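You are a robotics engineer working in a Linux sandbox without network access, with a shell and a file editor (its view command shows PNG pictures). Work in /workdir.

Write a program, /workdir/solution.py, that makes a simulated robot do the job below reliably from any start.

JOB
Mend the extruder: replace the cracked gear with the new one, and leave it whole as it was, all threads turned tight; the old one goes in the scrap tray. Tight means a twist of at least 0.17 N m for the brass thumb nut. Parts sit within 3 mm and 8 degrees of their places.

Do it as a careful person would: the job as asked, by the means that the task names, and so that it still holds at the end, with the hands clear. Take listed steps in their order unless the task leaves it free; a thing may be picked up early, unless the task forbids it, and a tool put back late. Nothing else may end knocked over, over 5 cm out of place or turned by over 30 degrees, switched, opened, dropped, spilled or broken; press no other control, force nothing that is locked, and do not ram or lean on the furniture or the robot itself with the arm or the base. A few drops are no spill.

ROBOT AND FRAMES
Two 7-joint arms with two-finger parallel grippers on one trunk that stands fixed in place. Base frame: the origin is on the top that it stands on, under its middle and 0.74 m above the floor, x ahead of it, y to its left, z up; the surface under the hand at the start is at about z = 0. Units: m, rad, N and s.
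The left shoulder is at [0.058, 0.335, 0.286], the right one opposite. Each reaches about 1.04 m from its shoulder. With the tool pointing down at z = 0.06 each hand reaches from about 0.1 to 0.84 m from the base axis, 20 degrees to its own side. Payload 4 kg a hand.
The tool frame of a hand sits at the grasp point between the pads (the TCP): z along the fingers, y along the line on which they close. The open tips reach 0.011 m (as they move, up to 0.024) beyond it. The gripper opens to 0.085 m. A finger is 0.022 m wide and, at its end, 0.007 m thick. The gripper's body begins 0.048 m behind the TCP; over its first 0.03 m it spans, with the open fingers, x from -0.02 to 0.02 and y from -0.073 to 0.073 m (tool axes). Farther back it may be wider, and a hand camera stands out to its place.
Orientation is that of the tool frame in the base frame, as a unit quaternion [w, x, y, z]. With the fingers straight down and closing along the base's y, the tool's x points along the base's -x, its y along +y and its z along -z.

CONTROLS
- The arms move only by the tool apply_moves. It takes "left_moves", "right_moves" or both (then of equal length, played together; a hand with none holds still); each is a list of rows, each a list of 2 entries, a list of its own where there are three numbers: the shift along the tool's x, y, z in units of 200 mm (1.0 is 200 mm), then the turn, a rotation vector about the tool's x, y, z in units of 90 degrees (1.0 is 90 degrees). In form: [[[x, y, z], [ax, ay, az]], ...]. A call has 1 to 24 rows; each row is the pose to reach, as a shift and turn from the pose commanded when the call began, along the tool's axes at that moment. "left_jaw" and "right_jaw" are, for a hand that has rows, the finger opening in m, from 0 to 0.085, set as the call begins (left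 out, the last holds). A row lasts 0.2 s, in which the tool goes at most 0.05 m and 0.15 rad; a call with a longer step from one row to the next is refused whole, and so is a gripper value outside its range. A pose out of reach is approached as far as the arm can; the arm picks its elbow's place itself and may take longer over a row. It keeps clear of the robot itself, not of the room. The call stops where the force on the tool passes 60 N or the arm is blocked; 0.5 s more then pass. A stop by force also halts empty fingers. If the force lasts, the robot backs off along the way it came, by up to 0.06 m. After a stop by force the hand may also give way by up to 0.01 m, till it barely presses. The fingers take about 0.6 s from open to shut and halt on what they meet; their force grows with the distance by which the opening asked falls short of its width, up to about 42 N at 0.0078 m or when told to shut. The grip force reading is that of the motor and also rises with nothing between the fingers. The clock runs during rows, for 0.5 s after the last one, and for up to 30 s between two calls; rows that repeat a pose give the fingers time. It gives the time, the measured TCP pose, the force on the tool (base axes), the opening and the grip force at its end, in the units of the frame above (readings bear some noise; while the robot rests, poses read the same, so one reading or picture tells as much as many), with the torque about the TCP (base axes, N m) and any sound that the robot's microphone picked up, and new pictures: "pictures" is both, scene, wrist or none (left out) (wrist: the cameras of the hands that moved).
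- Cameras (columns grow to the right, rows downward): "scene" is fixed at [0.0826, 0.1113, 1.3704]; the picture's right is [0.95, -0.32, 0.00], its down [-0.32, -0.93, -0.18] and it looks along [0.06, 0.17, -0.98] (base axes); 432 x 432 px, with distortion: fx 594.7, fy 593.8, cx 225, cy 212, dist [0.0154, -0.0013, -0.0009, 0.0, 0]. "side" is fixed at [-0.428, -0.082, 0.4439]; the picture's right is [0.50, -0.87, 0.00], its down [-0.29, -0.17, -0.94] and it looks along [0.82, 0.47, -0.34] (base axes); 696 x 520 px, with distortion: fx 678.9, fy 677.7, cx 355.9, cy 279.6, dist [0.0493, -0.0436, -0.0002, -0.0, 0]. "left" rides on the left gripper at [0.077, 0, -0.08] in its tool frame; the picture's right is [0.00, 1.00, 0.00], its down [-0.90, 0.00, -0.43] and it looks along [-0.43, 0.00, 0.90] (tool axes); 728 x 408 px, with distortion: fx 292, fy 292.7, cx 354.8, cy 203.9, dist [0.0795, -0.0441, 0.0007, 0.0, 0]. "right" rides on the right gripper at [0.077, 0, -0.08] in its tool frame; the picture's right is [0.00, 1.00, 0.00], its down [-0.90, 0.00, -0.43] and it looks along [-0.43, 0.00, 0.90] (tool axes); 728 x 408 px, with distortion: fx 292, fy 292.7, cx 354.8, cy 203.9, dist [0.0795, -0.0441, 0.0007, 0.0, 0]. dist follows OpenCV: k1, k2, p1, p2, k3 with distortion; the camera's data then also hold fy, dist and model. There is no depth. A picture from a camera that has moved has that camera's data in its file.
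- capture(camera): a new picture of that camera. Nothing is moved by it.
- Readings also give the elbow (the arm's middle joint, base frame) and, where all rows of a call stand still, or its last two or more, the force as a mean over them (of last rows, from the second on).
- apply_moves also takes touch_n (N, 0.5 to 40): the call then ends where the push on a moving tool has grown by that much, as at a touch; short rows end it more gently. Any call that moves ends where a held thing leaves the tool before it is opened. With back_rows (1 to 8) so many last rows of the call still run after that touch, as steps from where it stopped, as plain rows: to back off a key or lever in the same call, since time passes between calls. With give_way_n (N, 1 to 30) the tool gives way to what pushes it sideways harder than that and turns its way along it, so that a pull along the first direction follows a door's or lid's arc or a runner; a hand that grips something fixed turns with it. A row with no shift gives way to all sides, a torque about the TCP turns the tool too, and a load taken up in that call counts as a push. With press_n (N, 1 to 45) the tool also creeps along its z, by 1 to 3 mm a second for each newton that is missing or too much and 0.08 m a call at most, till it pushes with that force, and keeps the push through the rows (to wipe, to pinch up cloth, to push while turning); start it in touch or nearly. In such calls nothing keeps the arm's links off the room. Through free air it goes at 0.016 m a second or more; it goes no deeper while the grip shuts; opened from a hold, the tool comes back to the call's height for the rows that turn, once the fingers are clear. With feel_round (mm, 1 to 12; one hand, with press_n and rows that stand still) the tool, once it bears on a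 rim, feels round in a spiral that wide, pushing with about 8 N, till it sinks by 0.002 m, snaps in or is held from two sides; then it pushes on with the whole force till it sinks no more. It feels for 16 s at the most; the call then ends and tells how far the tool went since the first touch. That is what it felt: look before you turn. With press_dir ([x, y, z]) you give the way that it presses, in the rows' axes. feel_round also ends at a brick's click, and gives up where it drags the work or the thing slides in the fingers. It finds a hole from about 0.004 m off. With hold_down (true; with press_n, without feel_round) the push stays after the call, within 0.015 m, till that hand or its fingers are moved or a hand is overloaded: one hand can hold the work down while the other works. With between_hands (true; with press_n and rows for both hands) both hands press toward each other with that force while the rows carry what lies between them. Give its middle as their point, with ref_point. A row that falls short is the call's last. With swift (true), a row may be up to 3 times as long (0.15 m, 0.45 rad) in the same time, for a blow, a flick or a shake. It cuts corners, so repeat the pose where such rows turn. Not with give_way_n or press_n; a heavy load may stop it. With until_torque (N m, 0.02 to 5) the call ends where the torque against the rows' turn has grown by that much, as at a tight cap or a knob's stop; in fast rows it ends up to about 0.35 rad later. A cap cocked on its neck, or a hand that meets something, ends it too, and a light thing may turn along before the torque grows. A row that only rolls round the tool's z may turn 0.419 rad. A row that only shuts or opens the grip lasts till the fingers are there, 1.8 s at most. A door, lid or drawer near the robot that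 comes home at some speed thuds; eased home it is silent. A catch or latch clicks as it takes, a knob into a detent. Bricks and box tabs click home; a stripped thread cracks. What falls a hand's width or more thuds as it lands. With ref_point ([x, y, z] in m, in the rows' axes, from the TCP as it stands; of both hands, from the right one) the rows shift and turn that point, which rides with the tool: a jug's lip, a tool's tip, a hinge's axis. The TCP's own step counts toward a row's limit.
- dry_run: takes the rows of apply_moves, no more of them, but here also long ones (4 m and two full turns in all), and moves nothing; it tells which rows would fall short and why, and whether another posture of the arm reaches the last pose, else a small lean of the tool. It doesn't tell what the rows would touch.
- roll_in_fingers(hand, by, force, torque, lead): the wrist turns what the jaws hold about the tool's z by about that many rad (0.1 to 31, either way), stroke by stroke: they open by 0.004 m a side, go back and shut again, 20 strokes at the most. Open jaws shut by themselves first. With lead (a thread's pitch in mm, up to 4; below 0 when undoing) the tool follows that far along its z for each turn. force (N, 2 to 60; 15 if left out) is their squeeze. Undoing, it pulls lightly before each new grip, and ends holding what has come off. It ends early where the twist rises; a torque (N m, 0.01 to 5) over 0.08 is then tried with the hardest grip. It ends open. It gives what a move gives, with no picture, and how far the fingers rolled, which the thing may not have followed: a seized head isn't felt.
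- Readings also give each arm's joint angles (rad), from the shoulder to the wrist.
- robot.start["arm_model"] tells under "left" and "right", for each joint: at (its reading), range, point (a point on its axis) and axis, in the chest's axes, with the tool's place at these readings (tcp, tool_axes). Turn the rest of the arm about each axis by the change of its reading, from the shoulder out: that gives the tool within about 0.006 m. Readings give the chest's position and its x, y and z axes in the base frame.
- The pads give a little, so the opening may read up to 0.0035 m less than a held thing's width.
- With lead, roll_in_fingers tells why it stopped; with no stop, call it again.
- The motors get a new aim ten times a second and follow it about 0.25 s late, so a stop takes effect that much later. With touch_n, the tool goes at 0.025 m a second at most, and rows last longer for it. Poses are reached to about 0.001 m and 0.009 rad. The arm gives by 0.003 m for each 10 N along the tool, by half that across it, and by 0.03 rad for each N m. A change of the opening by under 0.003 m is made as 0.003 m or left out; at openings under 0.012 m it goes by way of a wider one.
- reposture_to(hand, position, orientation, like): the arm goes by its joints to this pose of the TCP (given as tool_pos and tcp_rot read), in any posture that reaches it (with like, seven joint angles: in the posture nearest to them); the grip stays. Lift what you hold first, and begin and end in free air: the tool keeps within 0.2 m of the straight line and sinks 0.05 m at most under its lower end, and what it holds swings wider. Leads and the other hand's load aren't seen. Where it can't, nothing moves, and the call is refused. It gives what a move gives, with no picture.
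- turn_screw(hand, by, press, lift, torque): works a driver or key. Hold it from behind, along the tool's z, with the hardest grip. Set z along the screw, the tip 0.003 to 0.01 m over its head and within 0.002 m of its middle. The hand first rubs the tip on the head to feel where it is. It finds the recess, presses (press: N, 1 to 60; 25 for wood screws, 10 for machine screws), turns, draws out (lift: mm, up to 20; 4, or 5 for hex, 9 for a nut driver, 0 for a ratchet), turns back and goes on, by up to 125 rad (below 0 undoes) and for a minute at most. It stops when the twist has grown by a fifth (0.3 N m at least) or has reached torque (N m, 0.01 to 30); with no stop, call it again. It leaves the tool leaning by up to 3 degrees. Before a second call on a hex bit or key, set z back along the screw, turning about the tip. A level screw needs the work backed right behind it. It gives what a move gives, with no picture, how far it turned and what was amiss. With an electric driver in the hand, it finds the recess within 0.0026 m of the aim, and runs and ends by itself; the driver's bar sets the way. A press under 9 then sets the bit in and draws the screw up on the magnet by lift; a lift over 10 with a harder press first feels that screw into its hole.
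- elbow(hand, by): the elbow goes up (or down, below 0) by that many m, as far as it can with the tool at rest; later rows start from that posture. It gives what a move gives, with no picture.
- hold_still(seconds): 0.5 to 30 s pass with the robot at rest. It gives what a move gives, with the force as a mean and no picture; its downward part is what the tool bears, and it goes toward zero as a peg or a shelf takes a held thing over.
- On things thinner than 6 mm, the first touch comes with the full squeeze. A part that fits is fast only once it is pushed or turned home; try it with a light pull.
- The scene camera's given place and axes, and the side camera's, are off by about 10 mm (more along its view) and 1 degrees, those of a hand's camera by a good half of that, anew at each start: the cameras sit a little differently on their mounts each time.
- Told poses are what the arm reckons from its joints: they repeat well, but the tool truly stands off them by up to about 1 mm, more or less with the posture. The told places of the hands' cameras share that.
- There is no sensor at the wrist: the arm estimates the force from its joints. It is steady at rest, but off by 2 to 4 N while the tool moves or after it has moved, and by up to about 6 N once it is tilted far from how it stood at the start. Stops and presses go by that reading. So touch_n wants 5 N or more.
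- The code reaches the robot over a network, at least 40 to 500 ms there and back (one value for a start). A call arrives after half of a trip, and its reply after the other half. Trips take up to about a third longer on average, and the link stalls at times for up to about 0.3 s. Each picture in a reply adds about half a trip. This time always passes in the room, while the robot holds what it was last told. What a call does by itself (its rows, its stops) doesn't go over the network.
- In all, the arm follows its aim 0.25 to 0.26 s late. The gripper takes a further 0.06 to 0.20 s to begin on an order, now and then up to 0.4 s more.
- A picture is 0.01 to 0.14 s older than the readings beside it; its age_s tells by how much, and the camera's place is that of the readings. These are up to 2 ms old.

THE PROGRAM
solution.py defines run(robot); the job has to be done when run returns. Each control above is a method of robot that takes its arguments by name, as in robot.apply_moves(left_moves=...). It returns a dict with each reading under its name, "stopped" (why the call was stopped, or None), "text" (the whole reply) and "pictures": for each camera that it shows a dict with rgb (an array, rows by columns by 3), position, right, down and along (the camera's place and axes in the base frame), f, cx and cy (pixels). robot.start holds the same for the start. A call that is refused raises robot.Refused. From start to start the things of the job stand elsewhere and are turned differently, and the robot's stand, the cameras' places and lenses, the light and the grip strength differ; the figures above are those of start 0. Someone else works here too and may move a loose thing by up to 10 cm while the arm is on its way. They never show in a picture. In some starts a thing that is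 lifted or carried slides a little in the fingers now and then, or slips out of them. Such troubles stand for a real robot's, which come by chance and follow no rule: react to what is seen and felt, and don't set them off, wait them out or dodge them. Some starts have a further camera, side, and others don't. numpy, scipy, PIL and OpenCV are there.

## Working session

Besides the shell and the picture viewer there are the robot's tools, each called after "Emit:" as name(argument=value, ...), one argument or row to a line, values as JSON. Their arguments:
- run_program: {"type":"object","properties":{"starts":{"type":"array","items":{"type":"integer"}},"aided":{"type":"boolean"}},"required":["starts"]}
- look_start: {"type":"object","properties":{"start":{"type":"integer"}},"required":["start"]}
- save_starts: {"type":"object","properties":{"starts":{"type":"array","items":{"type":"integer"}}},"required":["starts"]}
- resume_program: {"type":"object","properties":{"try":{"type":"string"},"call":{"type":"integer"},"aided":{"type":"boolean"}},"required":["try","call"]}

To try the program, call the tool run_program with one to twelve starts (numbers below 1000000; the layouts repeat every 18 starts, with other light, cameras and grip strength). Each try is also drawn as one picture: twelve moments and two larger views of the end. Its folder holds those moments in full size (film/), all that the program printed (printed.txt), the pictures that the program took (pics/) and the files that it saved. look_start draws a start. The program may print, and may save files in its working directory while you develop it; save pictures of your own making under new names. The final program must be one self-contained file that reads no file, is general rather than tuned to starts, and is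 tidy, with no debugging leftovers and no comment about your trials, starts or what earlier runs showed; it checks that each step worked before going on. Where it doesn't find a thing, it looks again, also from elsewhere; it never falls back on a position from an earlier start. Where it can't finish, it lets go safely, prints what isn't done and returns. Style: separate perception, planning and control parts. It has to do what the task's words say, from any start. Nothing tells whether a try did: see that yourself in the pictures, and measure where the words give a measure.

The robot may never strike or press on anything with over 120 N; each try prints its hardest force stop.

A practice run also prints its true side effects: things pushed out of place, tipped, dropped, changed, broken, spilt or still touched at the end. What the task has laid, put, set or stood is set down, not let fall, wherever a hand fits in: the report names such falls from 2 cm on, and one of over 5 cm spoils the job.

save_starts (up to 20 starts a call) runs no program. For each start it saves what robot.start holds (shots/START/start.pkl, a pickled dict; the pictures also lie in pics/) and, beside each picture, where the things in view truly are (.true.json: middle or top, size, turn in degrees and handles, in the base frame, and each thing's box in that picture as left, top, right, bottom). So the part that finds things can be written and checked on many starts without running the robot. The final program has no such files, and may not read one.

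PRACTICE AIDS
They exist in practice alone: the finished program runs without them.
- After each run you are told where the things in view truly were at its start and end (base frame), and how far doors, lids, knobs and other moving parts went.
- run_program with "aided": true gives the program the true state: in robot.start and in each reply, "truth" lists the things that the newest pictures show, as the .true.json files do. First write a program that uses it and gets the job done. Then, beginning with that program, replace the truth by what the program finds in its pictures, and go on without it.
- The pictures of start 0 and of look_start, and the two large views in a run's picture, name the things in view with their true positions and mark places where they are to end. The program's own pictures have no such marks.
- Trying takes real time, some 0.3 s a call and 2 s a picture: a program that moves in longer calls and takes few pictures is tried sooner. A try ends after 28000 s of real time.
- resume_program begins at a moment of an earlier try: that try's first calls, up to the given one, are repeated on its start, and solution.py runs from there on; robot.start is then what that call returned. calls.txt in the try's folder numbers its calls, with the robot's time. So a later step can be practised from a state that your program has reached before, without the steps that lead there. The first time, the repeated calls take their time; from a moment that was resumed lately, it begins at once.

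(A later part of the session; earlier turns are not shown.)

```bash
cd /workdir && cat src/p5_arm.py
```

```text
# =============================================================================
# Control: one arm
# =============================================================================

class Blocked(Trouble):
    """A hand did not get where it was sent."""


class Dropped(Trouble):
    """A part has left the fingers, or has toppled between them."""


ROWS_PER_CALL = 14
SHUT = 0.0
WIDE_OPEN = 0.085


class Link:
    """The robot, with its newest readings."""

    def __init__(self, robot):
        self.robot = robot
        self.readings = robot.start

    def act(self, control, **arguments):
        try:
            self.readings = getattr(self.robot, control)(**arguments)
        except self.robot.Refused as refusal:
            raise Blocked(f"{control} was refused: {refusal}") from refusal
        return self.readings["stopped"]

    def picture(self, camera):
        return self.robot.capture(camera=camera)["pictures"][camera]

    def first_shortfall(self, side, rows):
        """The index of the first row that the arm could not reach, or None."""
        try:
            text = self.robot.dry_run(**{f"{side}_moves": rows})["text"]
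        except self.robot.Refused:
            return 0
        found = re.search(r"fall short: rows? (\d+)", text)
        return int(found.group(1)) - 1 if found else None


def rows_from(frame, stances):
    """Stances as the rows of a call that begins at `frame`."""
    rows, before = [], np.zeros(3)
    for stance in stances:
        local = frame.relate(tool_frame(stance))
        vector = turn_vector(local.axes)
        other_way = vector * (1 - FULL_TURN / max(np.linalg.norm(vector), 1e-9))
        before = min((vector, other_way), key=lambda option: np.linalg.norm(option - before))
        rows.append([(local.origin / 0.2).tolist(), (before / (np.pi / 2)).tolist()])
    return rows


class Arm:
    def __init__(self, link, side):
        self.link, self.side = link, side
        self.camera = Camera()
        self.load = self.in_hand = self.held_width = None
        self.fumbled = False
        foot = link.robot.start["arm_model"][side]["point"][0]
        self.shoulder = np.array(link.readings["chest position"]) + [foot[0], foot[1], 0]
        twist = (1 if side == "right" else -1) * self.read("joint angles")[6]
        self.aim = stance_of(self.frame, bearing(self.frame.origin - self.shoulder) + twist)
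        self.rest = raised(self.aim, max(ABOVE_ALL - self.aim[2], 0))

    def read(self, name):
        return np.array(self.link.readings[f"{self.side}_{name}"])

    @property
    def frame(self):
        return Frame(self.read("tool_pos"), Rotation.from_quat(np.roll(self.read("tcp_rot"), -1)).as_matrix())

    @property
    def stance(self):
        return stance_of(self.frame, self.aim[3])

    @property
    def opening(self):
        return float(self.read("opening"))

    def balls(self, opening=None):
        balls = hand_balls(opening or self.opening)
        return np.vstack([balls, part_balls(self.load.part, self.in_hand)]) if self.load else balls

    @property
    def wrist(self):
        return self.frame.outward([0, 0, -HAND_LENGTH])

    @property
    def outward(self):
        return heading(bearing(self.wrist - self.shoulder) + np.sign(self.shoulder[1]) * np.pi / 2)

    def limbs(self):
        elbow = self.read("elbow")
        return [(self.shoulder + 0.03 * self.outward, elbow, 0.045), (elbow, self.wrist, 0.05),
                (self.wrist, self.frame.origin, 0.08)]

    def holds(self, width):
        return abs(self.opening - width) < 0.0045

    def hold_at(self, lean):
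        part = self.load.part
        stance = laying_stance(part, self.in_hand, self.opening, np.zeros(3), 0.0, lean)
        return Hold(self.side, stance, yaw_lead(self.in_hand, lean) if part.long else None)

    def look(self):
        view = View(self.link.picture(self.side), self.camera, self.frame, self.opening)
        if self.camera.wood is None:
            self.camera.learn_colours(view)
        return view

    def move(self, stances, jaw=None, strained=False, **options):
        """Plays stances as one call and returns why it was stopped, if it was.

        `strained` says that a force holds the hand off the pose that it was last sent to."""
        start = self.stance
        options[f"{self.side}_moves"] = rows_from(tool_frame(self.aim) if strained else self.frame, stances)
        if jaw is not None:
            options[f"{self.side}_jaw"] = float(jaw)
        stopped = self.link.act("apply_moves", **options)
        self.aim = np.array(stances[-1])
        reached = stance_of(self.frame, (start[3] + self.aim[3]) / 2)
        if stopped or not self.is_at(self.aim, 0.008):
            self.aim = reached
        self.mind_load()
        return stopped

    def mind_load(self):
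        if self.load and not self.holds(self.held_width):
            self.load.frame, name = self.frame.carry(self.in_hand), self.load.part.name
            self.load, self.fumbled = None, True
            raise Dropped(f"the {name} slipped out of the fingers")

    def tuck_elbow(self):
        """Turning the hand swings the elbow aside, where nothing keeps it off the room; this brings it back up."""
        if abs((self.read("elbow") - self.shoulder) @ self.outward) > 0.07:
            self.link.act("elbow", hand=self.side, by=0.3)
            self.mind_load()

    def is_at(self, stance, within=0.003):
        miss = self.stance - stance
        return np.linalg.norm(miss[:3]) < within and np.linalg.norm(miss[3:]) < 3 * DEGREE

    def go(self, corners, jaw=None, tucked=False):
        """Moves through free air, with the elbow kept up if `tucked`."""
        stances, here = [], self.stance
        for corner in corners:
            if np.abs(corner - here).max() > 1e-4:
                stances += [*between(here, corner, 0.04, 0.14), corner]
            here = corner
        stances = stances[:-1] or [corners[-1]]
        for part in np.array_split(stances, -(-len(stances) // ROWS_PER_CALL)):
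            stopped = self.move(part, jaw)
            if not stopped and not self.is_at(part[-1]) and self.is_at(part[-1], 0.015):
                stopped = self.move(part[-1:])
            if stopped or not self.is_at(part[-1], 0.005):
                raise Blocked(f"the {self.side} hand was held up ({stopped or 'out of reach'})")
            if tucked:
                self.tuck_elbow()

    def first_shortfall(self, stances):
        return self.link.first_shortfall(self.side, rows_from(self.frame, stances))

    def first_miss(self, corners):
        """The first stance on a way that the arm could not reach, or None."""
        for step in 0.04 * 1.3 ** np.arange(12):
            stances = np.vstack([between(a, b, step, 6 * step) for a, b in zip([self.stance, *corners], corners)])
            if len(stances) <= 24:
                break
        short = self.first_shortfall(stances)
        return None if short is None else stances[short]

    def set_jaw(self, jaw, strained=False):
        self.move([self.aim if strained else self.stance], jaw, strained)

    def descend(self, end):
        """Lowers the hand until it touches, and returns how far over `end` it is then."""
        for _ in range(3):
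            height = self.stance[2]
            stopped = self.move(between(self.stance, end, 0.005, 0.1)[:24], touch_n=6)
            if not stopped or height - self.stance[2] < 0.002 or self.stance[2] - end[2] < 0.008:
                break
        gap = self.stance[2] - end[2]
        return gap if stopped or gap > 0.004 else 0.0

    def ease_up(self, height):
        """Lifts what the fingers hold by so much, gently; returns False if it holds fast."""
        top = raised(self.stance, height)
        stopped = self.move(between(self.stance, top, 0.005, 0.1), touch_n=13)
        return not stopped and self.is_at(top, 0.006)

    def press(self, stances, force, **options):
        """Plays stances while the hand pushes straight down."""
        self.move(stances, press_n=force, press_dir=(self.frame.axes.T @ -UP).tolist(), **options)
        self.aim = self.stance

    def close_on(self, low, width, slack=0.002):
        """Comes down and shuts the fingers. Returns whether they hold something so wide; if not, it backs off."""
        if self.descend(low) < slack:
            self.set_jaw(SHUT)
            if self.holds(width):
                return True
            self.set_jaw(width + FINGER_ROOM)
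        self.go([raised(low, HOVER)])
        return False

    def take(self, thing, in_hand):
        self.load, self.in_hand, self.held_width = thing, in_hand, self.opening
        thing.in_the_way = False

    def take_measured(self, thing):
        """Measures how an upright part that has just been gripped lies in the hand."""
        hand = self.frame
        centred = thing.frame.shifted(-hand.inward(thing.frame.origin)[1] * hand.axes[:, 1])
        found = fit(self.look(), thing.part, centred, spans=(4, 3, 2, 2))
        self.take(thing, hand.relate(found.frame if found.score > 0.35 else centred))

    def check_hold(self):
        """Measures anew how the held part lies in the hand; returns whether it is still well held."""
        found = locate_in_hand(self.look(), self.load.part, self.in_hand)
        change = self.in_hand.relate(found.frame)
        if found.score > 0.35:
            self.in_hand = found.frame
        return found.score > 0.35 and np.linalg.norm(change.origin) < 0.003 and change.tilt < 4 * DEGREE

    def release(self):
        thing, self.load = self.load, None
        thing.frame, thing.in_the_way = self.frame.carry(self.in_hand), True
        self.set_jaw(self.held_width + FINGER_ROOM, strained=True)
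```

```bash
cd /workdir && cat src/p1_geometry.py src/p2_parts.py
```

```text
"""Mend the extruder: exchange its cracked gear for the new one.

The file has four parts: geometry, perception, planning and control.
Lengths are in metres, angles in radians, places in the robot's base frame.
"""
import copy
import itertools
import re
from contextlib import suppress
from dataclasses import dataclass, replace
from functools import cached_property

import cv2
import numpy as np
from scipy import ndimage
from scipy.sparse.csgraph import dijkstra
from scipy.spatial.transform import Rotation


class Trouble(Exception):
    """A step did not work."""


# =============================================================================
# Geometry
# =============================================================================

UP = np.array([0.0, 0.0, 1.0])
DEGREE = np.pi / 180
FULL_TURN = 2 * np.pi


def heading(angle):
    return np.array([np.cos(angle), np.sin(angle), 0.0])


def bearing(vector):
    return float(np.arctan2(vector[1], vector[0]))


def level_distance(a, b):
    return float(np.hypot(a[0] - b[0], a[1] - b[1]))


def wrap(angle, period=FULL_TURN):
    return (angle + period / 2) % period - period / 2


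def turn(vector):
    return Rotation.from_rotvec(vector).as_matrix()


def turn_z(angle):
    return turn(angle * UP)


def turn_vector(matrix):
    return Rotation.from_matrix(matrix).as_rotvec()


def ramp(value, low, high):
    return np.clip((value - low) / (high - low), 0, 1)


@dataclass(frozen=True)
class Frame:
    """A place with three axes, the columns of `axes`."""
    origin: np.ndarray
    axes: np.ndarray

    @staticmethod
    def upright(origin, yaw=0.0):
        return Frame(np.array(origin, float), turn_z(yaw))

    @property
    def yaw(self):
        return bearing(self.axes[:, 0])

    @property
    def tilt(self):
        return float(np.arccos(np.clip(self.axes[2, 2], -1, 1)))

    def outward(self, points):
        return np.asarray(points) @ self.axes.T + self.origin

    def inward(self, points):
        return (np.asarray(points) - self.origin) @ self.axes

    def carry(self, local):
        return Frame(self.outward(local.origin), self.axes @ local.axes)

    def relate(self, other):
        return Frame(self.inward(other.origin), self.axes.T @ other.axes)

    def inverse(self):
        return Frame(-self.origin @ self.axes, self.axes.T)

    def grounded(self):
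        return Frame.upright(self.origin * [1, 1, 0], self.yaw)

    def shifted(self, shift):
        return Frame(self.origin + shift, self.axes)

    def nudged(self, change):
        """Shifted and turned along and about its own axes."""
        return self.carry(Frame(np.asarray(change[:3]), turn(change[3:])))


# A line is a list of rows: a point on it, then its direction there.

def ring(radius, z, count, centre=(0.0, 0.0), phase=0.0):
    angle = phase + np.arange(count) * FULL_TURN / count
    cos, sin = np.cos(angle), np.sin(angle)
    return np.c_[centre[0] + radius * cos, centre[1] + radius * sin, np.full(count, z), -sin, cos, 0 * sin]


def stretch(start, end, z, count):
    start, step = np.r_[start, z], np.r_[np.subtract(end, start), 0]
    share = (np.arange(count)[:, None] + 0.5) / count
    return np.c_[start + share * step, np.tile(step / np.linalg.norm(step), (count, 1))]


def outline(half_x, half_y, z, count_x, count_y):
    return np.vstack([stretch((-half_x, y), (half_x, y), z, count_x) for y in (-half_y, half_y)]
                     + [stretch((x, -half_y), (x, half_y), z, count_y) for x in (-half_x, half_x)])


def spots(centres, radius, z):
    return np.vstack([ring(radius, z, 6, centre) for centre in centres])


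def lifted(line, x, z):
    return line + [x, 0, z, 0, 0, 0]


def lattice(xs, ys, zs):
    return np.stack(np.meshgrid(xs, ys, zs, indexing="ij"), -1)


@dataclass(frozen=True)
class Solid:
    """A block, or a cylinder if it is as long as it is wide."""
    length: float
    width: float
    bottom: float
    top: float
    centre: tuple = (0.0, 0.0)
    holes: tuple = ()   # each as x, y, radius
    slant: float = 0.0  # how far it leans toward y for its height

    @cached_property
    def corners(self):
        if self.length == self.width:
            plan = ring(self.length / 2, 0, 20)[:, :2]
        else:
            plan = np.array(list(itertools.product((-0.5, 0.5), repeat=2))) * [self.length, self.width]
        return np.array([(x, y + self.slant * z, z) for x, y in plan + self.centre for z in (self.bottom, self.top)])

    @cached_property
    def mouths(self):
        """The outlines of its holes at the bottom and at the top."""
        return [np.reshape([ring(radius, z, 10, (x, y))[:, :3] for x, y, radius in self.holes], (-1, 10, 3))
                for z in (self.bottom, self.top)]

    def distance(self, points):
        height = np.clip(points[..., 2], self.bottom, self.top)
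        plan = points[..., :2] - self.centre
        plan[..., 1] -= self.slant * height
        if self.length == self.width:
            level = np.maximum(np.linalg.norm(plan, axis=-1) - self.length / 2, 0)
        else:
            level = np.linalg.norm(np.maximum(np.abs(plan) - [self.length / 2, self.width / 2], 0), axis=-1)
        return np.hypot(level, points[..., 2] - height)


# =============================================================================
# The parts. Each has its origin in the middle of its underside.
# =============================================================================

@dataclass(frozen=True, eq=False)
class Part:
    name: str
    size: tuple                  # length, width, height
    period: float                # the turn after which it looks the same; 0 if round
    tones: tuple                 # (tone, points that have it) when it stands upright
    surround: np.ndarray         # points that show the table when it stands there
    rims: np.ndarray             # edges that stand out in a picture
    solids: tuple                # what it is made of
    doubt: float = 0.45          # the score of its tones under which it isn't there
    looks: tuple = ()            # (tone, zones that have it) however it lies; see Patch
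    sure: float = 0.3            # the score of its looks over which it is there
    width: float = 0.0           # where the fingers take it
    tip_height: float = 0.0      # of the fingertips over its underside
    flanks: tuple = ()           # the points by which it can be taken when it has tipped over, and its width there
    rests: tuple = (0, np.pi / 2, np.pi)  # the tilts at which it lies still on the table
    topple: float = 62 * DEGREE  # the tilt up to which it falls back upright

    @property
    def long(self):
        return self.size[0] > self.size[1]

    @property
    def radius(self):
        length, width, _ = self.size
        return float(np.hypot(length, width) / 2) if self.long else length / 2

    @property
    def middle(self):
        return self.size[2] / 2 * UP

    @property
    def handles(self):
        """The points by which it can be taken when it is about upright, and its width there."""
        return [(x, 0, self.tip_height + 0.012) for x in ((0, -0.025, 0.025, -0.05, 0.05) if self.long else (0,))], self.width

    def next_rest(self, tilt):
        """The tilt to which it is turned next on its way to upright, and how far short of that it may be let go."""
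        return (self.rests[1], 16 * DEGREE) if tilt > 160 * DEGREE else (0, self.topple)

    def lowest(self, frame):
        return min(frame.outward(solid.corners)[:, 2].min() for solid in self.solids)


PITCH = 0.0008
STUD_X = (-0.056, 0.056)
STUD_TOP = 0.082
SHAFT_X = 0.008
SHAFT_TOP = 0.071
SCREW_X = 0.0255
PLATE_TOP = 0.038
BRIDGE_TOP = 0.072
NUT_TIGHT = 0.0715
NUT_LOOSE = 0.076
GEAR_SEAT = 0.039
FLUTES = 16
FLUTE = FULL_TURN / FLUTES
TRAY_FLOOR = 0.004

NUT_BORE = ((0, 0, 0.00265),)
NUT = Part(
    "thumb nut", (0.0238, 0.0238, 0.014), 0.0,
    tones=(("brass", np.vstack([ring(0.0055, 0.014, 8), ring(0.0095, 0.014, 12)])),
           ("pit", spots([(0, 0)], 0.0013, 0.014))),
    surround=ring(0.021, 0.007, 16),
    rims=np.vstack([ring(0.0117, 0.014, 36), ring(0.00265, 0.014, 20)]),
    solids=(Solid(0.0236, 0.0236, 0.004, 0.014, holes=NUT_BORE), Solid(0.014, 0.014, 0, 0.004, holes=NUT_BORE)),
    looks=(("brass", "face rim rest"), ("not grey", "rim"), ("not brass", "about"), ("pit", "bore")), sure=0.4,
    width=0.024, tip_height=0.0035, flanks=([(0, 0, 0.009)], 0.024))

GEAR_HOLES = ring(0.0155, 0.010, 6)[:, :2]
GEAR_WEB = np.vstack([ring(0.0155, 0.010, 6, phase=30 * DEGREE), ring(0.0215, 0.010, 18)])
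GEAR_BORE = ((0, 0, 0.003),)
GEAR = Part(
    "gear", (0.056, 0.056, 0.026), 60 * DEGREE,
    tones=(("pit", spots(GEAR_HOLES, 0.002, 0.010)), ("not pit", GEAR_WEB)),
    surround=ring(0.038, 0.005, 20),
    rims=np.vstack([ring(0.0037, 0.010, 14, hole) for hole in GEAR_HOLES]
                   + [ring(0.007, 0.026, 24), ring(0.003, 0.026, 14)]),
    solids=(Solid(0.055, 0.055, 0, 0.010, holes=GEAR_BORE + tuple((x, y, 0.0037) for x, y in GEAR_HOLES)),
            Solid(0.014, 0.014, 0.010, 0.026, holes=GEAR_BORE)),
    looks=(("pit", "bore"), ("pit", "holes"), ("not pit", "face"), ("toothed", "rim")),
    width=0.014, tip_height=0.0145, flanks=([(0, 0, 0.005)], 0.056), rests=(0, 143 * DEGREE, np.pi))
NEW_GEAR = replace(GEAR, name="new gear", tones=GEAR.tones + (("grey", GEAR_WEB),), looks=GEAR.looks + (("grey", "face rim"),))
OLD_GEAR = replace(GEAR, name="cracked gear", tones=GEAR.tones + (("tan", GEAR_WEB),), looks=GEAR.looks + (("tan", "face rim"),))

BRIDGE_FACE = np.vstack([stretch((-0.042, y), (0.042, y), 0.034, 10) for y in (-0.014, -0.007, 0.007, 0.014)])
BRIDGE_RIMS = np.vstack([stretch((-0.042, y), (0.042, y), 0.034, 20) for y in (-0.018, 0.018)]
                        + [ring(0.0033, 0.034, 16, (SHAFT_X, 0))])
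BRIDGE_ENDS = [(x, 0) for x in STUD_X]
BRIDGE = Part(
    "idler bridge", (0.126, 0.036, 0.034), FULL_TURN,
    tones=(("orange", np.vstack([BRIDGE_FACE, spots(BRIDGE_ENDS, 0.006, 0.034)])),
           ("pit", spots(BRIDGE_ENDS, 0.0015, 0.034))),
    surround=outline(0.082, 0.037, 0.017, 8, 3),
    rims=np.vstack([BRIDGE_RIMS] + [ring(0.0029, 0.034, 20, end) for end in BRIDGE_ENDS]),
    solids=(Solid(0.126, 0.036, 0.027, 0.034, holes=tuple((*end, 0.003) for end in BRIDGE_ENDS)),
            *[Solid(0.014, 0.036, 0, 0.027, end, ((*end, 0.003),)) for end in BRIDGE_ENDS]),
    looks=(("deep orange", "face rim rest"), ("not deep orange", "about")), sure=0.5,
    width=0.036, tip_height=0.0195, flanks=([(x, y, 0.008) for x in STUD_X for y in (0, -0.013, 0.013)], 0.014),
    topple=30 * DEGREE)

EXTRUDER_BODY = Solid(0.132, 0.085, 0, PLATE_TOP)
EXTRUDER = Part(
    "extruder", (0.17, 0.12, 0.086), FULL_TURN,
    tones=(("orange", lifted(BRIDGE_FACE, 0, PLATE_TOP)),
           ("brass", lifted(NUT.tones[0][1], STUD_X[0], BRIDGE_TOP)),
           ("brass", lifted(NUT.tones[0][1], STUD_X[1], BRIDGE_TOP)),
           ("dark", np.vstack([stretch((-0.01, y), (0.06, y), PLATE_TOP, 8) for y in (-0.035, 0.035)]))),
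    surround=outline(0.11, 0.078, 0.01, 10, 6),
    rims=np.vstack([lifted(BRIDGE_RIMS, 0, PLATE_TOP)] + [lifted(NUT.rims, x, 0.071) for x in STUD_X]),
    solids=(Solid(0.17, 0.09, 0, 0.004), EXTRUDER_BODY, Solid(0.024, 0.024, 0, 0.05, (-0.03, 0)),
            Solid(0.006, 0.006, 0, SHAFT_TOP, (SHAFT_X, 0)), *[Solid(0.005, 0.005, 0, STUD_TOP, end) for end in BRIDGE_ENDS],
            *[Solid(0.012, 0.03, 0, 0.063, (0.017, y)) for y in (-0.045, 0.045)]),
    doubt=0.15)

TRAY = Part(
    "scrap tray", (0.12, 0.11, 0.03), np.pi,
    tones=(("slate", outline(0.053, 0.048, 0.03, 8, 8)), ("slate", outline(0.041, 0.036, 0.02, 4, 4))),
    surround=outline(0.072, 0.067, 0.02, 8, 8),
    rims=outline(0.057, 0.052, 0.03, 20, 20),
    solids=(Solid(0.12, 0.11, 0, TRAY_FLOOR), *[Solid(0.12, 0.004, 0, 0.03, (0, y)) for y in (-0.053, 0.053)],
            *[Solid(0.004, 0.11, 0, 0.03, (x, 0)) for x in (-0.058, 0.058)]),
    doubt=0.7)


def on_leaflet(start, end, count):
    """A line on the leaflet's leaning face, given by places along and up it."""
    face = Frame(np.array([0, -0.0945, 0]), turn([63 * DEGREE, 0, 0]))
    line = stretch(start, end, 0, count)
    return np.c_[face.outward(line[:, :3]), line[:, 3:] @ face.axes.T]


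LEAFLET = Part(
    "leaflet", (0.42, 0.193, 0.265), FULL_TURN,
    tones=(("orange", on_leaflet((0.1, 0.068), (0.17, 0.068), 8)), ("orange", on_leaflet((-0.025, 0.095), (0.035, 0.095), 6)),
           ("grey", on_leaflet((-0.21, 0.012), (0.21, 0.012), 30)), ("grey", on_leaflet((-0.21, 0.122), (0.21, 0.122), 30))),
    surround=stretch((-0.21, -0.108), (0.21, -0.108), 0, 20),
    rims=np.vstack([on_leaflet((-0.21, up), (0.21, up), 30) for up in (0, 0.297)]
                   + [on_leaflet((x, 0), (x, 0.297), 20) for x in (-0.21, 0.21)]
                   + [on_leaflet((0.08, up), (0.19, up), 10) for up in (0.035, 0.101)]
                   + [on_leaflet((x, 0.04), (x, 0.096), 8) for x in (0.075, 0.197)]),
    solids=(Solid(0.42, 0.193, 0, 0.003), Solid(0.44, 0.03, 0, 0.275, (0, -0.0965), slant=0.51)),
    doubt=0.2)


def fingertip(opening):
    """How far the fingertips reach beyond the grasp point."""
    return np.sqrt(0.057 ** 2 - (opening / 2 - 0.0053) ** 2) - 0.0322
```

```bash
cd /workdir && cat src/p3_perception.py
```

```text
# =============================================================================
# Perception
# =============================================================================

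WOOD_TINT = np.array([0.09, -0.19])
"""By how much the table's top differs from grey, in log(red/green) and log(blue/green)."""


def disc(span):
    return cv2.getStructuringElement(cv2.MORPH_ELLIPSE, (span, span))


class Camera:
    """What has been learnt about one camera: how it sits on its mount and how it shows the table."""

    def __init__(self):
        self.mount = np.zeros(6)
        self.wood = None
        self.calibrated = False

    def learn_colours(self, view):
        """The table's colour is the commonest one that has a grey to go with it."""
        colours, seen = view.sample(lattice(np.arange(-0.1, 0.6, 0.004), np.arange(-0.5, 0.6, 0.004), 0)[:, :, 0])
        colours = colours[seen & (colours[..., 2] > 4.2) & (colours[..., 2] < 5.53)]
        bins = np.arange(-0.6, 0.6, 0.01)
        counts = ndimage.gaussian_filter(np.histogram2d(colours[:, 0], colours[:, 1], (bins, bins))[0], 2)
        greys = ndimage.shift(ndimage.gaussian_filter(counts, 2), WOOD_TINT / 0.01, order=1)
        likely = np.exp(-0.5 * ((bins[:-1] - WOOD_TINT[1]) / 0.15) ** 2)
        score = counts * np.sqrt(greys + 0.002 * counts.max()) * likely
        tint = bins[list(np.unravel_index(score.argmax(), score.shape))] + 0.005
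        alike = colours[np.abs(colours[:, :2] - tint).max(1) < 0.05]
        self.wood = np.median(alike, 0) if len(alike) else np.r_[WOOD_TINT, 5.0]


class View:
    """One picture. `hand` and `opening` tell where the fingers hide it, if it is a hand camera's."""

    def __init__(self, picture, camera, hand=None, opening=0.0):
        self.camera = camera
        self.hand = hand
        axes = np.array([picture["right"], picture["down"], picture["along"]], float).T
        self.told = Frame(np.array(picture["position"], float), Rotation.from_matrix(axes).as_matrix())
        self.focus = np.array([picture["f"], picture.get("fy", picture["f"])])
        self.middle = np.array([picture["cx"], picture["cy"]])
        self.distortion = np.array(picture.get("dist", np.zeros(5)), float)
        self.rgb = cv2.GaussianBlur(np.asarray(picture["rgb"], np.float32), (0, 0), 0.6)
        light = np.log(self.rgb + 8)
        self.colours = np.dstack([light[..., 0] - light[..., 1], light[..., 2] - light[..., 1], light[..., 1]])
        self.clear = np.ones(self.rgb.shape[:2], np.uint8)
        if hand is not None:
            self.hide_fingers(opening)

    @property
    def eye(self):
        return self.told.nudged(self.camera.mount)

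    def hide_fingers(self, opening):
        tip = fingertip(opening)
        inner, outer = opening / 2 - 0.0015, opening / 2 + 0.009
        sections = [(tip + 0.001, 0.012, inner, outer), (tip - 0.04, 0.012, inner, outer + 0.006),
                    (tip - 0.045, 0.015, inner, outer + 0.02), (-0.055, 0.02, inner, 0.075)]
        for side, k in itertools.product((-1, 1), range(len(sections) - 1)):
            corners = [(x, side * y, z) for z, half, near, far in sections[k:k + 2]
                       for x in (-half, half) for y in (near, far)]
            self.paint(self.clear, self.hand.outward(corners), 0)

    def paint(self, mask, corners, value):
        if (self.eye.inward(corners)[:, 2] > 0.01).all():
            pixels = np.clip(self.project(corners), -3000, 3000)
            cv2.fillConvexPoly(mask, cv2.convexHull(np.round(pixels).astype(np.int32)), value)

    def project(self, points, eye=None):
        local = (eye or self.eye).inward(points)
        flat = local[..., :2] / np.maximum(local[..., 2:], 1e-4)
        x, y = flat[..., 0], flat[..., 1]
        k1, k2, p1, p2, k3 = self.distortion
        square = np.minimum(x * x + y * y, 2.0)
        gain = 1 + square * (k1 + square * (k2 + square * k3))
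        bent = np.stack([x * gain + 2 * p1 * x * y + p2 * (square + 2 * x * x),
                         y * gain + p1 * (square + 2 * y * y) + 2 * p2 * x * y], -1)
        return np.clip(bent * self.focus + self.middle, -1e4, 1e4)

    def pixel_size(self, point):
        return max(self.eye.inward(point)[2], 0.05) / self.focus[0]

    @staticmethod
    def read(image, pixels, mode=cv2.INTER_LINEAR):
        return cv2.remap(image, pixels.astype(np.float32), None, mode)

    def sample(self, grid):
        """The colours at a grid of points, and which of the points are in sight."""
        pixels = self.project(grid)
        return self.read(self.colours, pixels), self.read(self.clear, pixels, cv2.INTER_NEAREST) > 0

    def tone(self, name, colours, cell=None):
        """How well colours fit a named tone, from 0 to 1."""
        if name.startswith("not "):
            return 1 - self.tone(name[4:], colours, cell)
        red, blue, light = np.moveaxis(colours - self.camera.wood.astype(np.float32), -1, 0)
        warmth = 1 + 2.04 * red - 4.3 * blue
        hue = 0.9 * red + 0.43 * blue
        redness = hue + 0.025 * (warmth - 1)
        glare = min(0.24, 5.56 - float(self.camera.wood[2]))

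        def pit():
            return ramp(cv2.morphologyEx(light, cv2.MORPH_BLACKHAT, disc(2 * int(0.0055 / cell) + 1)), 0.08, 0.45)

        def ridge():
            bluish = light + 2 * blue
            return ramp(cv2.morphologyEx(bluish, cv2.MORPH_TOPHAT, disc(2 * int(0.004 / cell) + 1)), 0.03, 0.2)

        return {
            "pit": pit,
            "ridge": ridge,
            "toothed": lambda: ramp(cv2.GaussianBlur(pit(), (0, 0), 0.002 / cell), 0.05, 0.3),
            "wood": lambda: (ramp(warmth, 0.3, 0.55) * ramp(warmth, 3.0, 2.2) * ramp(np.abs(hue), 0.11, 0.07)
                             * ramp(light, -1.4, -1.0)),
            "orange": lambda: ramp(redness, 0.04, 0.11) * ramp(warmth, 0.7, 1.3),
            "deep orange": lambda: ramp(redness, 0.09, 0.15) * ramp(warmth, 0.6, 1.2),
            "brass": lambda: np.maximum(ramp(redness, -0.01, -0.07) * ramp(warmth, 0.7, 1.3),
                                        0.8 * ramp(light, glare - 0.08, glare)),
            "grey": lambda: ramp(warmth, 0.8, 0.45) * ramp(light, -1.0, -0.6),
            "tan": lambda: ramp(warmth, 0.5, 0.9) * ramp(hue, 0.2, 0.1),
            "slate": lambda: ramp(warmth, 0.6, 0.25) * ramp(light, 0.35, 0.1) * ramp(light, -2.0, -1.6),
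            "dark": lambda: ramp(light, -0.15, -0.45),
        }[name]()


UNSEEN = 0.35
"""How well a point that is out of sight counts as fitting any tone."""


@dataclass
class Sighting:
    frame: Frame
    score: float


def best_of(sightings):
    return max(sightings, key=lambda sighting: sighting.score)


def search(view, part, centre, reach, on_table=True, avoid=()):
    """The upright pose within `reach` of `centre`, at its height, at which the part's tones fit best.

    `avoid` lists (place, radius) where it is not to be looked for."""
    cell = max(0.7 * view.pixel_size(centre), part.radius / 50, reach / 400)
    tones = part.tones + ((("wood", part.surround),) if on_table else ())
    margin = int(max(np.hypot(points[:, 0], points[:, 1]).max() for _, points in tones) / cell) + 2
    half = int(reach / cell) + 1 + margin
    steps = np.arange(-half, half + 1) * cell
    grid = lattice(steps, steps, 0)[:, :, 0] + centre
    yaws = np.arange(0, part.period or 1e-9, min(1.5 * cell / part.radius, 5 * DEGREE))

    promise = (np.linalg.norm(grid - centre, axis=-1) <= reach).astype(np.float32)
    for place, radius in avoid:
        promise *= np.linalg.norm((grid - place)[..., :2], axis=-1) > radius
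    samples = {z: view.sample(grid + z * UP) for z in {points[0, 2] for _, points in tones}}
    layers = []
    for name, points in tones:
        colours, seen = samples[points[0, 2]]
        layer = np.where(seen, view.tone(name, colours, cell), UNSEEN).astype(np.float32)
        cells = np.round([points[:, :3] @ turn_z(yaw).T / cell for yaw in yaws]).astype(int)
        kernel = np.zeros((2 * margin + 1,) * 2, np.float32)
        np.add.at(kernel, (cells[..., 0] + margin, cells[..., 1] + margin), 1 / cells[..., 0].size)
        promise *= cv2.filter2D(layer * seen, -1, kernel) + 0.01
        layers.append((layer.ravel(), cells[..., 0] * len(steps) + cells[..., 1]))

    count = min(2500, int((promise > 0).sum()))
    if not count:
        return Sighting(Frame.upright(centre), 0.0)
    places = np.argpartition(-promise.ravel(), count)[:count]
    scores = np.prod([[layer[places[:, None] + offsets].mean(1) for offsets in by_yaw] for layer, by_yaw in layers], 0)
    best_yaw, best_place = np.unravel_index(scores.argmax(), scores.shape)
    points = grid.reshape(-1, 3)[places]
    peak = ((scores[best_yaw] >= 0.95 * scores.max())
            & (np.linalg.norm(points - points[best_place], axis=1) < part.radius / 3))
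    return Sighting(Frame.upright(points[peak].mean(0), yaws[best_yaw]), float(scores.max()))


def face_bridge(views, part, frame):
    """Of the bridge's two ways round, the one with the shaft's hole and the screw where they are seen."""
    if part not in (BRIDGE, EXTRUDER):
        return frame
    marks = spots([(SHAFT_X, 0), (SCREW_X, 0)], 0.0015, BRIDGE_TOP if part is EXTRUDER else part.size[2])[None, :, :3]
    ways = [frame, frame.nudged([0, 0, 0, 0, 0, np.pi])]
    return min(ways, key=lambda way: sum(view.tone("orange", view.sample(way.outward(marks))[0]).sum() for view in views))


def find_edges(view, rims, frame, eye, span):
    """For each point of the rims the strongest edge within `span` pixels across it."""
    points = frame.outward(rims[:, :3])
    pixels = view.project(points, eye)
    along = view.project(points + 1e-4 * rims[:, 3:] @ frame.axes.T, eye) - pixels
    across = np.c_[along[:, 1], -along[:, 0]] / (np.linalg.norm(along, axis=1, keepdims=True) + 1e-12)
    offsets = np.arange(-span - 1, span + 1.01, 0.5)
    track = pixels[:, None] + offsets[None, :, None] * across[:, None]
    profile = view.read(view.rgb, track)
    clear = view.read(view.clear, track, cv2.INTER_NEAREST)
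    slope = np.linalg.norm(profile[:, 2:] - profile[:, :-2], axis=2) * clear[:, 2:] * clear[:, :-2]
    offsets = offsets[1:-1]
    peak = np.argmax((slope * np.exp(-0.5 * (offsets / span) ** 2))[:, 1:-1], 1) + 1
    before, top, after = (slope[np.arange(len(peak)), peak + k] for k in (-1, 0, 1))
    offset = offsets[peak] + 0.25 * (before - after) / np.minimum(before - 2 * top + after, -1e-6)
    seen = clear[:, clear.shape[1] // 2 - 2:clear.shape[1] // 2 + 3].all(1)
    found = seen & (top >= before) & (top >= after) & (top > 6)
    return pixels + offset[:, None] * across, across, found, seen


# How far a thing may be expected to shift along and turn about its own axes.
ON_A_LEVEL = np.array([0.01, 0.01, 0, 0, 0, 0.2])
IN_THE_AIR = np.array([0.01, 0.01, 0.01, 0.03, 0.03, 0.2])
IN_THE_FINGERS = np.array([0.0007, 0.0005, 0.003, 0, 0.03, 0.01])
MOUNT_PLAY = np.array([0.005, 0.005, 0.007, 0.01, 0.01, 0.01])


def settle(misses, values, scatter, outlier):
    """Robust least squares on pixel misses, with a unit prior on each value."""
    for _ in range(5):
        miss = misses(values)
        slopes = np.array([(misses(values + step) - miss) / 1e-4 for step in 1e-4 * np.eye(len(values))])
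        weighted = slopes / (1 + (miss / outlier) ** 2) / scatter ** 2
        values = values - np.linalg.solve(weighted @ slopes.T + np.eye(len(values)), weighted @ miss + values)
    return values


def edge_misses(view, part, frame, eye, edges):
    pixels, across, found, _ = edges
    return ((view.project(frame.outward(part.rims[:, :3]), eye) - pixels) * across).sum(1)[found]


def share_on_edges(view, part, frame, edges, within):
    """The share of the rims in sight that lies within so many pixels of an edge."""
    close = np.abs(edge_misses(view, part, frame, view.eye, edges)) < within
    return close.sum() / max(edges[3].sum(), 0.4 * len(part.rims))


def fit(view, part, frame, play=ON_A_LEVEL, spans=(3, 2, 2), pivot=None):
    """Refines a part's pose so that its rims lie on edges; `play` is along the axes of `pivot`."""
    free, eye, pivot = np.flatnonzero(play), view.eye, pivot or frame
    local = pivot.relate(frame)

    def pose(values):
        return pivot.nudged(np.bincount(free, values, 6) * play).carry(local)

    values = np.zeros(len(free))
    for span in spans:
        edges = find_edges(view, part.rims, pose(values), eye, span)
        values = settle(lambda v: edge_misses(view, part, pose(v), eye, edges), values, 1.5, span / 4)
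    return Sighting(pose(values), share_on_edges(view, part, pose(values), edges, 0.8))


def locate(view, part, centre, reach, on_table=True, avoid=()):
    """A part's pose from a hand camera's picture, or None."""
    if part is TRAY:
        return locate_tray(view, centre, reach, avoid)
    rough = search(view, part, centre, reach, on_table, avoid)
    if rough.score < part.doubt:
        return None
    frame = face_bridge([view], part, rough.frame)
    if view.camera.calibrated:
        fine = fit(view, part, frame, spans=(4, 3, 2, 2))
    else:
        fine = fit(view, part, frame, IN_THE_AIR, (10, 6, 3, 2) if part.radius > 0.05 else (4, 3, 2, 2))
    return fine if fine.score > 0.4 else None


def locate_tray(view, centre, reach, avoid):
    """The tray has faint edges, but its rim shows as a thin bright line."""
    rough = search(view, TRAY, centre, reach, avoid=avoid)
    rimmed = replace(TRAY, tones=TRAY.tones + (("ridge", TRAY.rims),))
    fine = search(view, rimmed, rough.frame.origin, 0.04, on_table=False)
    return fine if rough.score * fine.score > 0.1 else None


def sits_at(view, part, seat):
    """Whether a part is seen on its seat."""
    rough = search(view, part, seat.origin, 0.003, on_table=False)
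    fine = fit(view, part, seat if part.long else Frame(seat.origin, rough.frame.axes), spans=(4, 3, 2, 2))
    return rough.score > (0.35 if part.long else part.doubt) and fine.score > 0.35 and level_distance(fine.frame.origin, seat.origin) < 0.002


def locate_in_hand(view, part, in_hand):
    """How a held part lies in the hand now, given how it lay: it may have slid down and turned between the pads."""
    pads = Frame.upright(view.hand.outward([0, 0, fingertip(part.width) - 0.005]), view.hand.yaw)
    local = pads.relate(view.hand.carry(in_hand))

    def attempt(sag, tilt):
        return fit(view, part, pads.nudged([0, 0, -sag, 0, tilt, 0]).carry(local), IN_THE_FINGERS, (3, 2, 2), pads)

    best = attempt(0, 0)
    tries = itertools.product(np.arange(6) * 0.002, np.arange(-2, 3) * 7 * DEGREE)
    other = best_of(attempt(*start) for start in tries)
    best = other if other.score > best.score + 0.12 else best
    return Sighting(view.hand.relate(best.frame), best.score)


def glimpse(view, part, centre, reach, on_table, avoid):
    """Where within `reach` of `centre` something most like a part in any posture shows."""
    points = part.tones[0][1] * [1, 1, 0.7, 1, 1, 1]
    tones = tuple((tone, points) for tone, zones in part.looks if "rim" in zones)
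    return search(view, replace(part, tones=tones), centre, reach, on_table, avoid)


class Patch:
    """What a view shows of a part about a point, laid out square to the line of sight.

    A part's picture has zones: face and rim of its first solid, the rest, bore and other holes, and what is about it."""
    ZONES = {zone: k + 1 for k, zone in enumerate(("face", "rim", "rest", "bore", "holes", "about"))}

    def __init__(self, view, part, centre, reach):
        self.part, self.cell = part, min(part.radius / 20, 0.0015)
        eye = view.eye
        self.range = np.linalg.norm(centre - eye.origin)
        towards = Rotation.align_vectors(centre - eye.origin, eye.axes[:, 2])[0].as_matrix()
        self.frame = Frame(eye.origin, towards @ eye.axes)
        self.half, self.play = int(1.15 * part.radius / self.cell) + 6, int(reach / self.cell) + 2
        steps = np.arange(-self.half - self.play, self.half + self.play + 1) * self.cell
        colours, seen = view.sample(self.frame.outward(lattice(steps, steps, self.range)[:, :, 0].swapaxes(0, 1)))
        self.layers = [np.where(seen, view.tone(tone, colours, self.cell), UNSEEN).astype(np.float32) for tone, _ in part.looks]
        self.sieves = [np.isin(np.arange(256), [self.ZONES[zone] for zone in zones.split()]).astype(np.float32)
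                       for _, zones in part.looks]

    def cells(self, points):
        local = self.frame.inward(points)
        return local[..., :2] / local[..., 2:] * self.range / self.cell

    def sketch(self, frame):
        """The zones of the part in this pose."""
        sketch = np.zeros((2 * self.half + 1,) * 2, np.uint8)
        height = frame.inward(self.frame.origin)[2]

        def fill(points, zone):
            corners = np.round(8 * (self.cells(frame.outward(points)) + self.half)).astype(np.int32)
            cv2.fillConvexPoly(sketch, cv2.convexHull(corners), self.ZONES[zone], shift=3)

        for solid in sorted(self.part.solids, key=lambda solid: -abs(height - np.clip(height, solid.bottom, solid.top))):
            first, end = solid is self.part.solids[0], int(height > solid.top)
            fill(solid.corners, "rim" if first else "rest")
            if end or height < solid.bottom:
                fill(solid.corners[end::2], "face" if first else "rest")
                for k, mouth in enumerate(solid.mouths[end]):
                    fill(mouth, "holes" if k else "bore")
        sketch[(sketch == 0) & (cv2.dilate(sketch, disc(11)) > 0)] = self.ZONES["about"]
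        return sketch

    def evidence(self, frame):
        """For each of the part's looks its area in this pose, and how much of that fits at each shift across the view."""
        sketch = self.sketch(frame)
        masks = [sieve[sketch] for sieve in self.sieves]
        return [mask.sum() for mask in masks], [cv2.matchTemplate(*pair, cv2.TM_CCORR) for pair in zip(self.layers, masks)]


def all_postures(part):
    """Axes spread over all the ways in which a part can lie."""
    postures = []
    for tilt in np.arange(0, 181, 18) * DEGREE:
        for side in np.linspace(0, FULL_TURN, int(20 * abs(np.sin(tilt))) + 1, endpoint=False):
            postures += [turn(tilt * heading(side)) @ turn_z(spin)
                         for spin in np.arange(0, min(part.period, np.pi) or 0.1, 15 * DEGREE)]
    return postures


def pose_rater(views, part, odds, centre, extent, step):
    """A function that finds the best place for a part with given axes, its middle within `extent` of `centre`."""
    shifts = lattice(*[np.arange(-round(half / step), round(half / step) + 1) * step for half in extent])
    shifts = shifts.reshape(-1, shifts.shape[2], 3)
    patches = [Patch(view, part, centre, np.linalg.norm(extent)) for view in views]
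    offsets = [(patch.cells(centre + shifts) + patch.play).astype(np.float32) for patch in patches]
    likely = odds(centre + shifts)

    def rate(axes):
        frame = Frame(centre - axes @ part.middle, axes)
        area = np.full(len(part.looks), 10.0)
        fitting = 0.6 * area[:, None, None]
        for patch, offset in zip(patches, offsets):
            areas, fits = patch.evidence(frame)
            area, fitting = area + areas, fitting + [View.read(each, offset) for each in fits]
        lowest = part.lowest(frame) + shifts[0, :, 2]
        at_rest = ramp(np.abs(frame.tilt - np.array(part.rests)).min(), 25 * DEGREE, 0) * ramp(np.abs(lowest), 0.01, 0)
        scores = np.prod(fitting / area[:, None, None], 0) * likely * ramp(lowest, -0.02, -0.002) * (1 + 0.25 * at_rest)
        best = np.unravel_index(scores.argmax(), scores.shape)
        return Sighting(frame.shifted(shifts[best]), float(scores[best]))

    return rate


def find_posture(views, part, centres, odds):
    """The pose of a part that lies anyhow with its middle near one of the centres, from views from several sides.

    `odds` tells for points how likely its middle is to be there."""
    postures, rough = all_postures(part), []
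    for centre in centres:
        rate = pose_rater(views, part, odds, centre, (0.03, 0.03, 0.016), 0.002)
        rough += [rate(axes) for axes in postures]
    rough.sort(key=lambda sighting: -sighting.score)
    refined = []
    while rough and len(refined) < 5:
        best = rough[0]
        rough = [other for other in rough if best.frame.relate(other.frame).tilt > 40 * DEGREE]
        for steps in np.array([[8, 8, 4], [4, 2, 2]]) * DEGREE:
            rate = pose_rater(views, part, odds, best.frame.outward(part.middle), (0.005,) * 3, 0.0005)
            for step in steps:
                best = best_of(rate(turn(step * np.array(change)) @ best.frame.axes)
                               for change in itertools.product((0, -1, 1), repeat=3))
        refined.append(best)
    return best_of(refined)


class Calibration:
    """Finds how a hand's camera sits on its mount from views of one part that stands on the table."""

    def __init__(self, camera, part):
        self.camera, self.part = camera, part
        self.views, self.edges = [], {}
        self.frame = None

    def add(self, view, sighting):
        """Takes in a view, with the part's pose as it alone shows it, if it does."""
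        self.views.append(view)
        if sighting:
            frame = sighting.frame
            self.frame = self.frame or frame.grounded()
            surplus = frame.yaw - self.frame.yaw - wrap(frame.yaw - self.frame.yaw, min(self.part.period, np.pi) or 1e-9)
            self.edges[view] = find_edges(view, self.part.rims, frame.nudged([0, 0, 0, 0, 0, -surplus]), view.eye, 2)
            self.adjust((30, 3, 1))

    def adjust(self, outliers):
        start = self.frame

        def unpack(values):
            return start.nudged(np.bincount([0, 1, 5], values[:3], 6) * 2 * ON_A_LEVEL), values[3:] * MOUNT_PLAY

        def misses(values):
            frame, mount = unpack(values)
            return np.concatenate([edge_misses(view, self.part, frame, view.told.nudged(mount), edges)
                                   for view, edges in self.edges.items()])

        values = np.r_[0, 0, 0, self.camera.mount / MOUNT_PLAY]
        for outlier in outliers:
            values = settle(misses, values, 2.5, outlier)
        self.frame, self.camera.mount = unpack(values)

    def finish(self):
        """Fits all views together, and returns whether they agree; if not, what was learnt is dropped."""
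        if self.frame is not None:
            for span in (4, 3, 2, 2):
                self.frame = face_bridge(self.views, self.part, self.frame)
                self.edges = {view: find_edges(view, self.part.rims, self.frame, view.eye, span) for view in self.views}
                self.adjust([span / 3])
        agreeing = [share_on_edges(view, self.part, self.frame, edges, 1.2) > 0.4 for view, edges in self.edges.items()]
        self.camera.calibrated = sum(agreeing) >= max(3, len(self.views) - 2)
        if not self.camera.calibrated:
            self.camera.mount = np.zeros(6)
        return self.camera.calibrated


def flute_ripple(view, base):
    """The ripple that a nut's flutes make along its rim, as a phase at each point, and where that is in sight."""
    rims = np.array([ring(radius, NUT.size[2], 10 * FLUTES)[:, :3] for radius in np.linspace(0.0105, 0.0125, 5)])
    colours, seen = view.sample(base + rims)
    detail = (colours - ndimage.uniform_filter1d(colours, 10, axis=1, mode="wrap")) * [1, 1, 0.5]
    wave = np.exp(1j * FLUTES * np.arctan2(rims[..., 1:2], rims[..., :1]))
    ripple = ndimage.uniform_filter1d(detail * wave, 20, axis=1, mode="wrap")
    return ripple / (np.abs(ripple) + 0.03), ndimage.minimum_filter1d(seen, 20, axis=1, mode="wrap")


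def stillness(before, after, base):
    """From 1 if two views from one place show a nut's flutes alike, to -1 if it has turned by half a flute."""
    (first, seen), (second, seen_too) = flute_ripple(before, base), flute_ripple(after, base)
    first, second = first[seen & seen_too], second[seen & seen_too]
    return np.vdot(first, second).real / (np.linalg.norm(first) * np.linalg.norm(second) + 1e-9)
```

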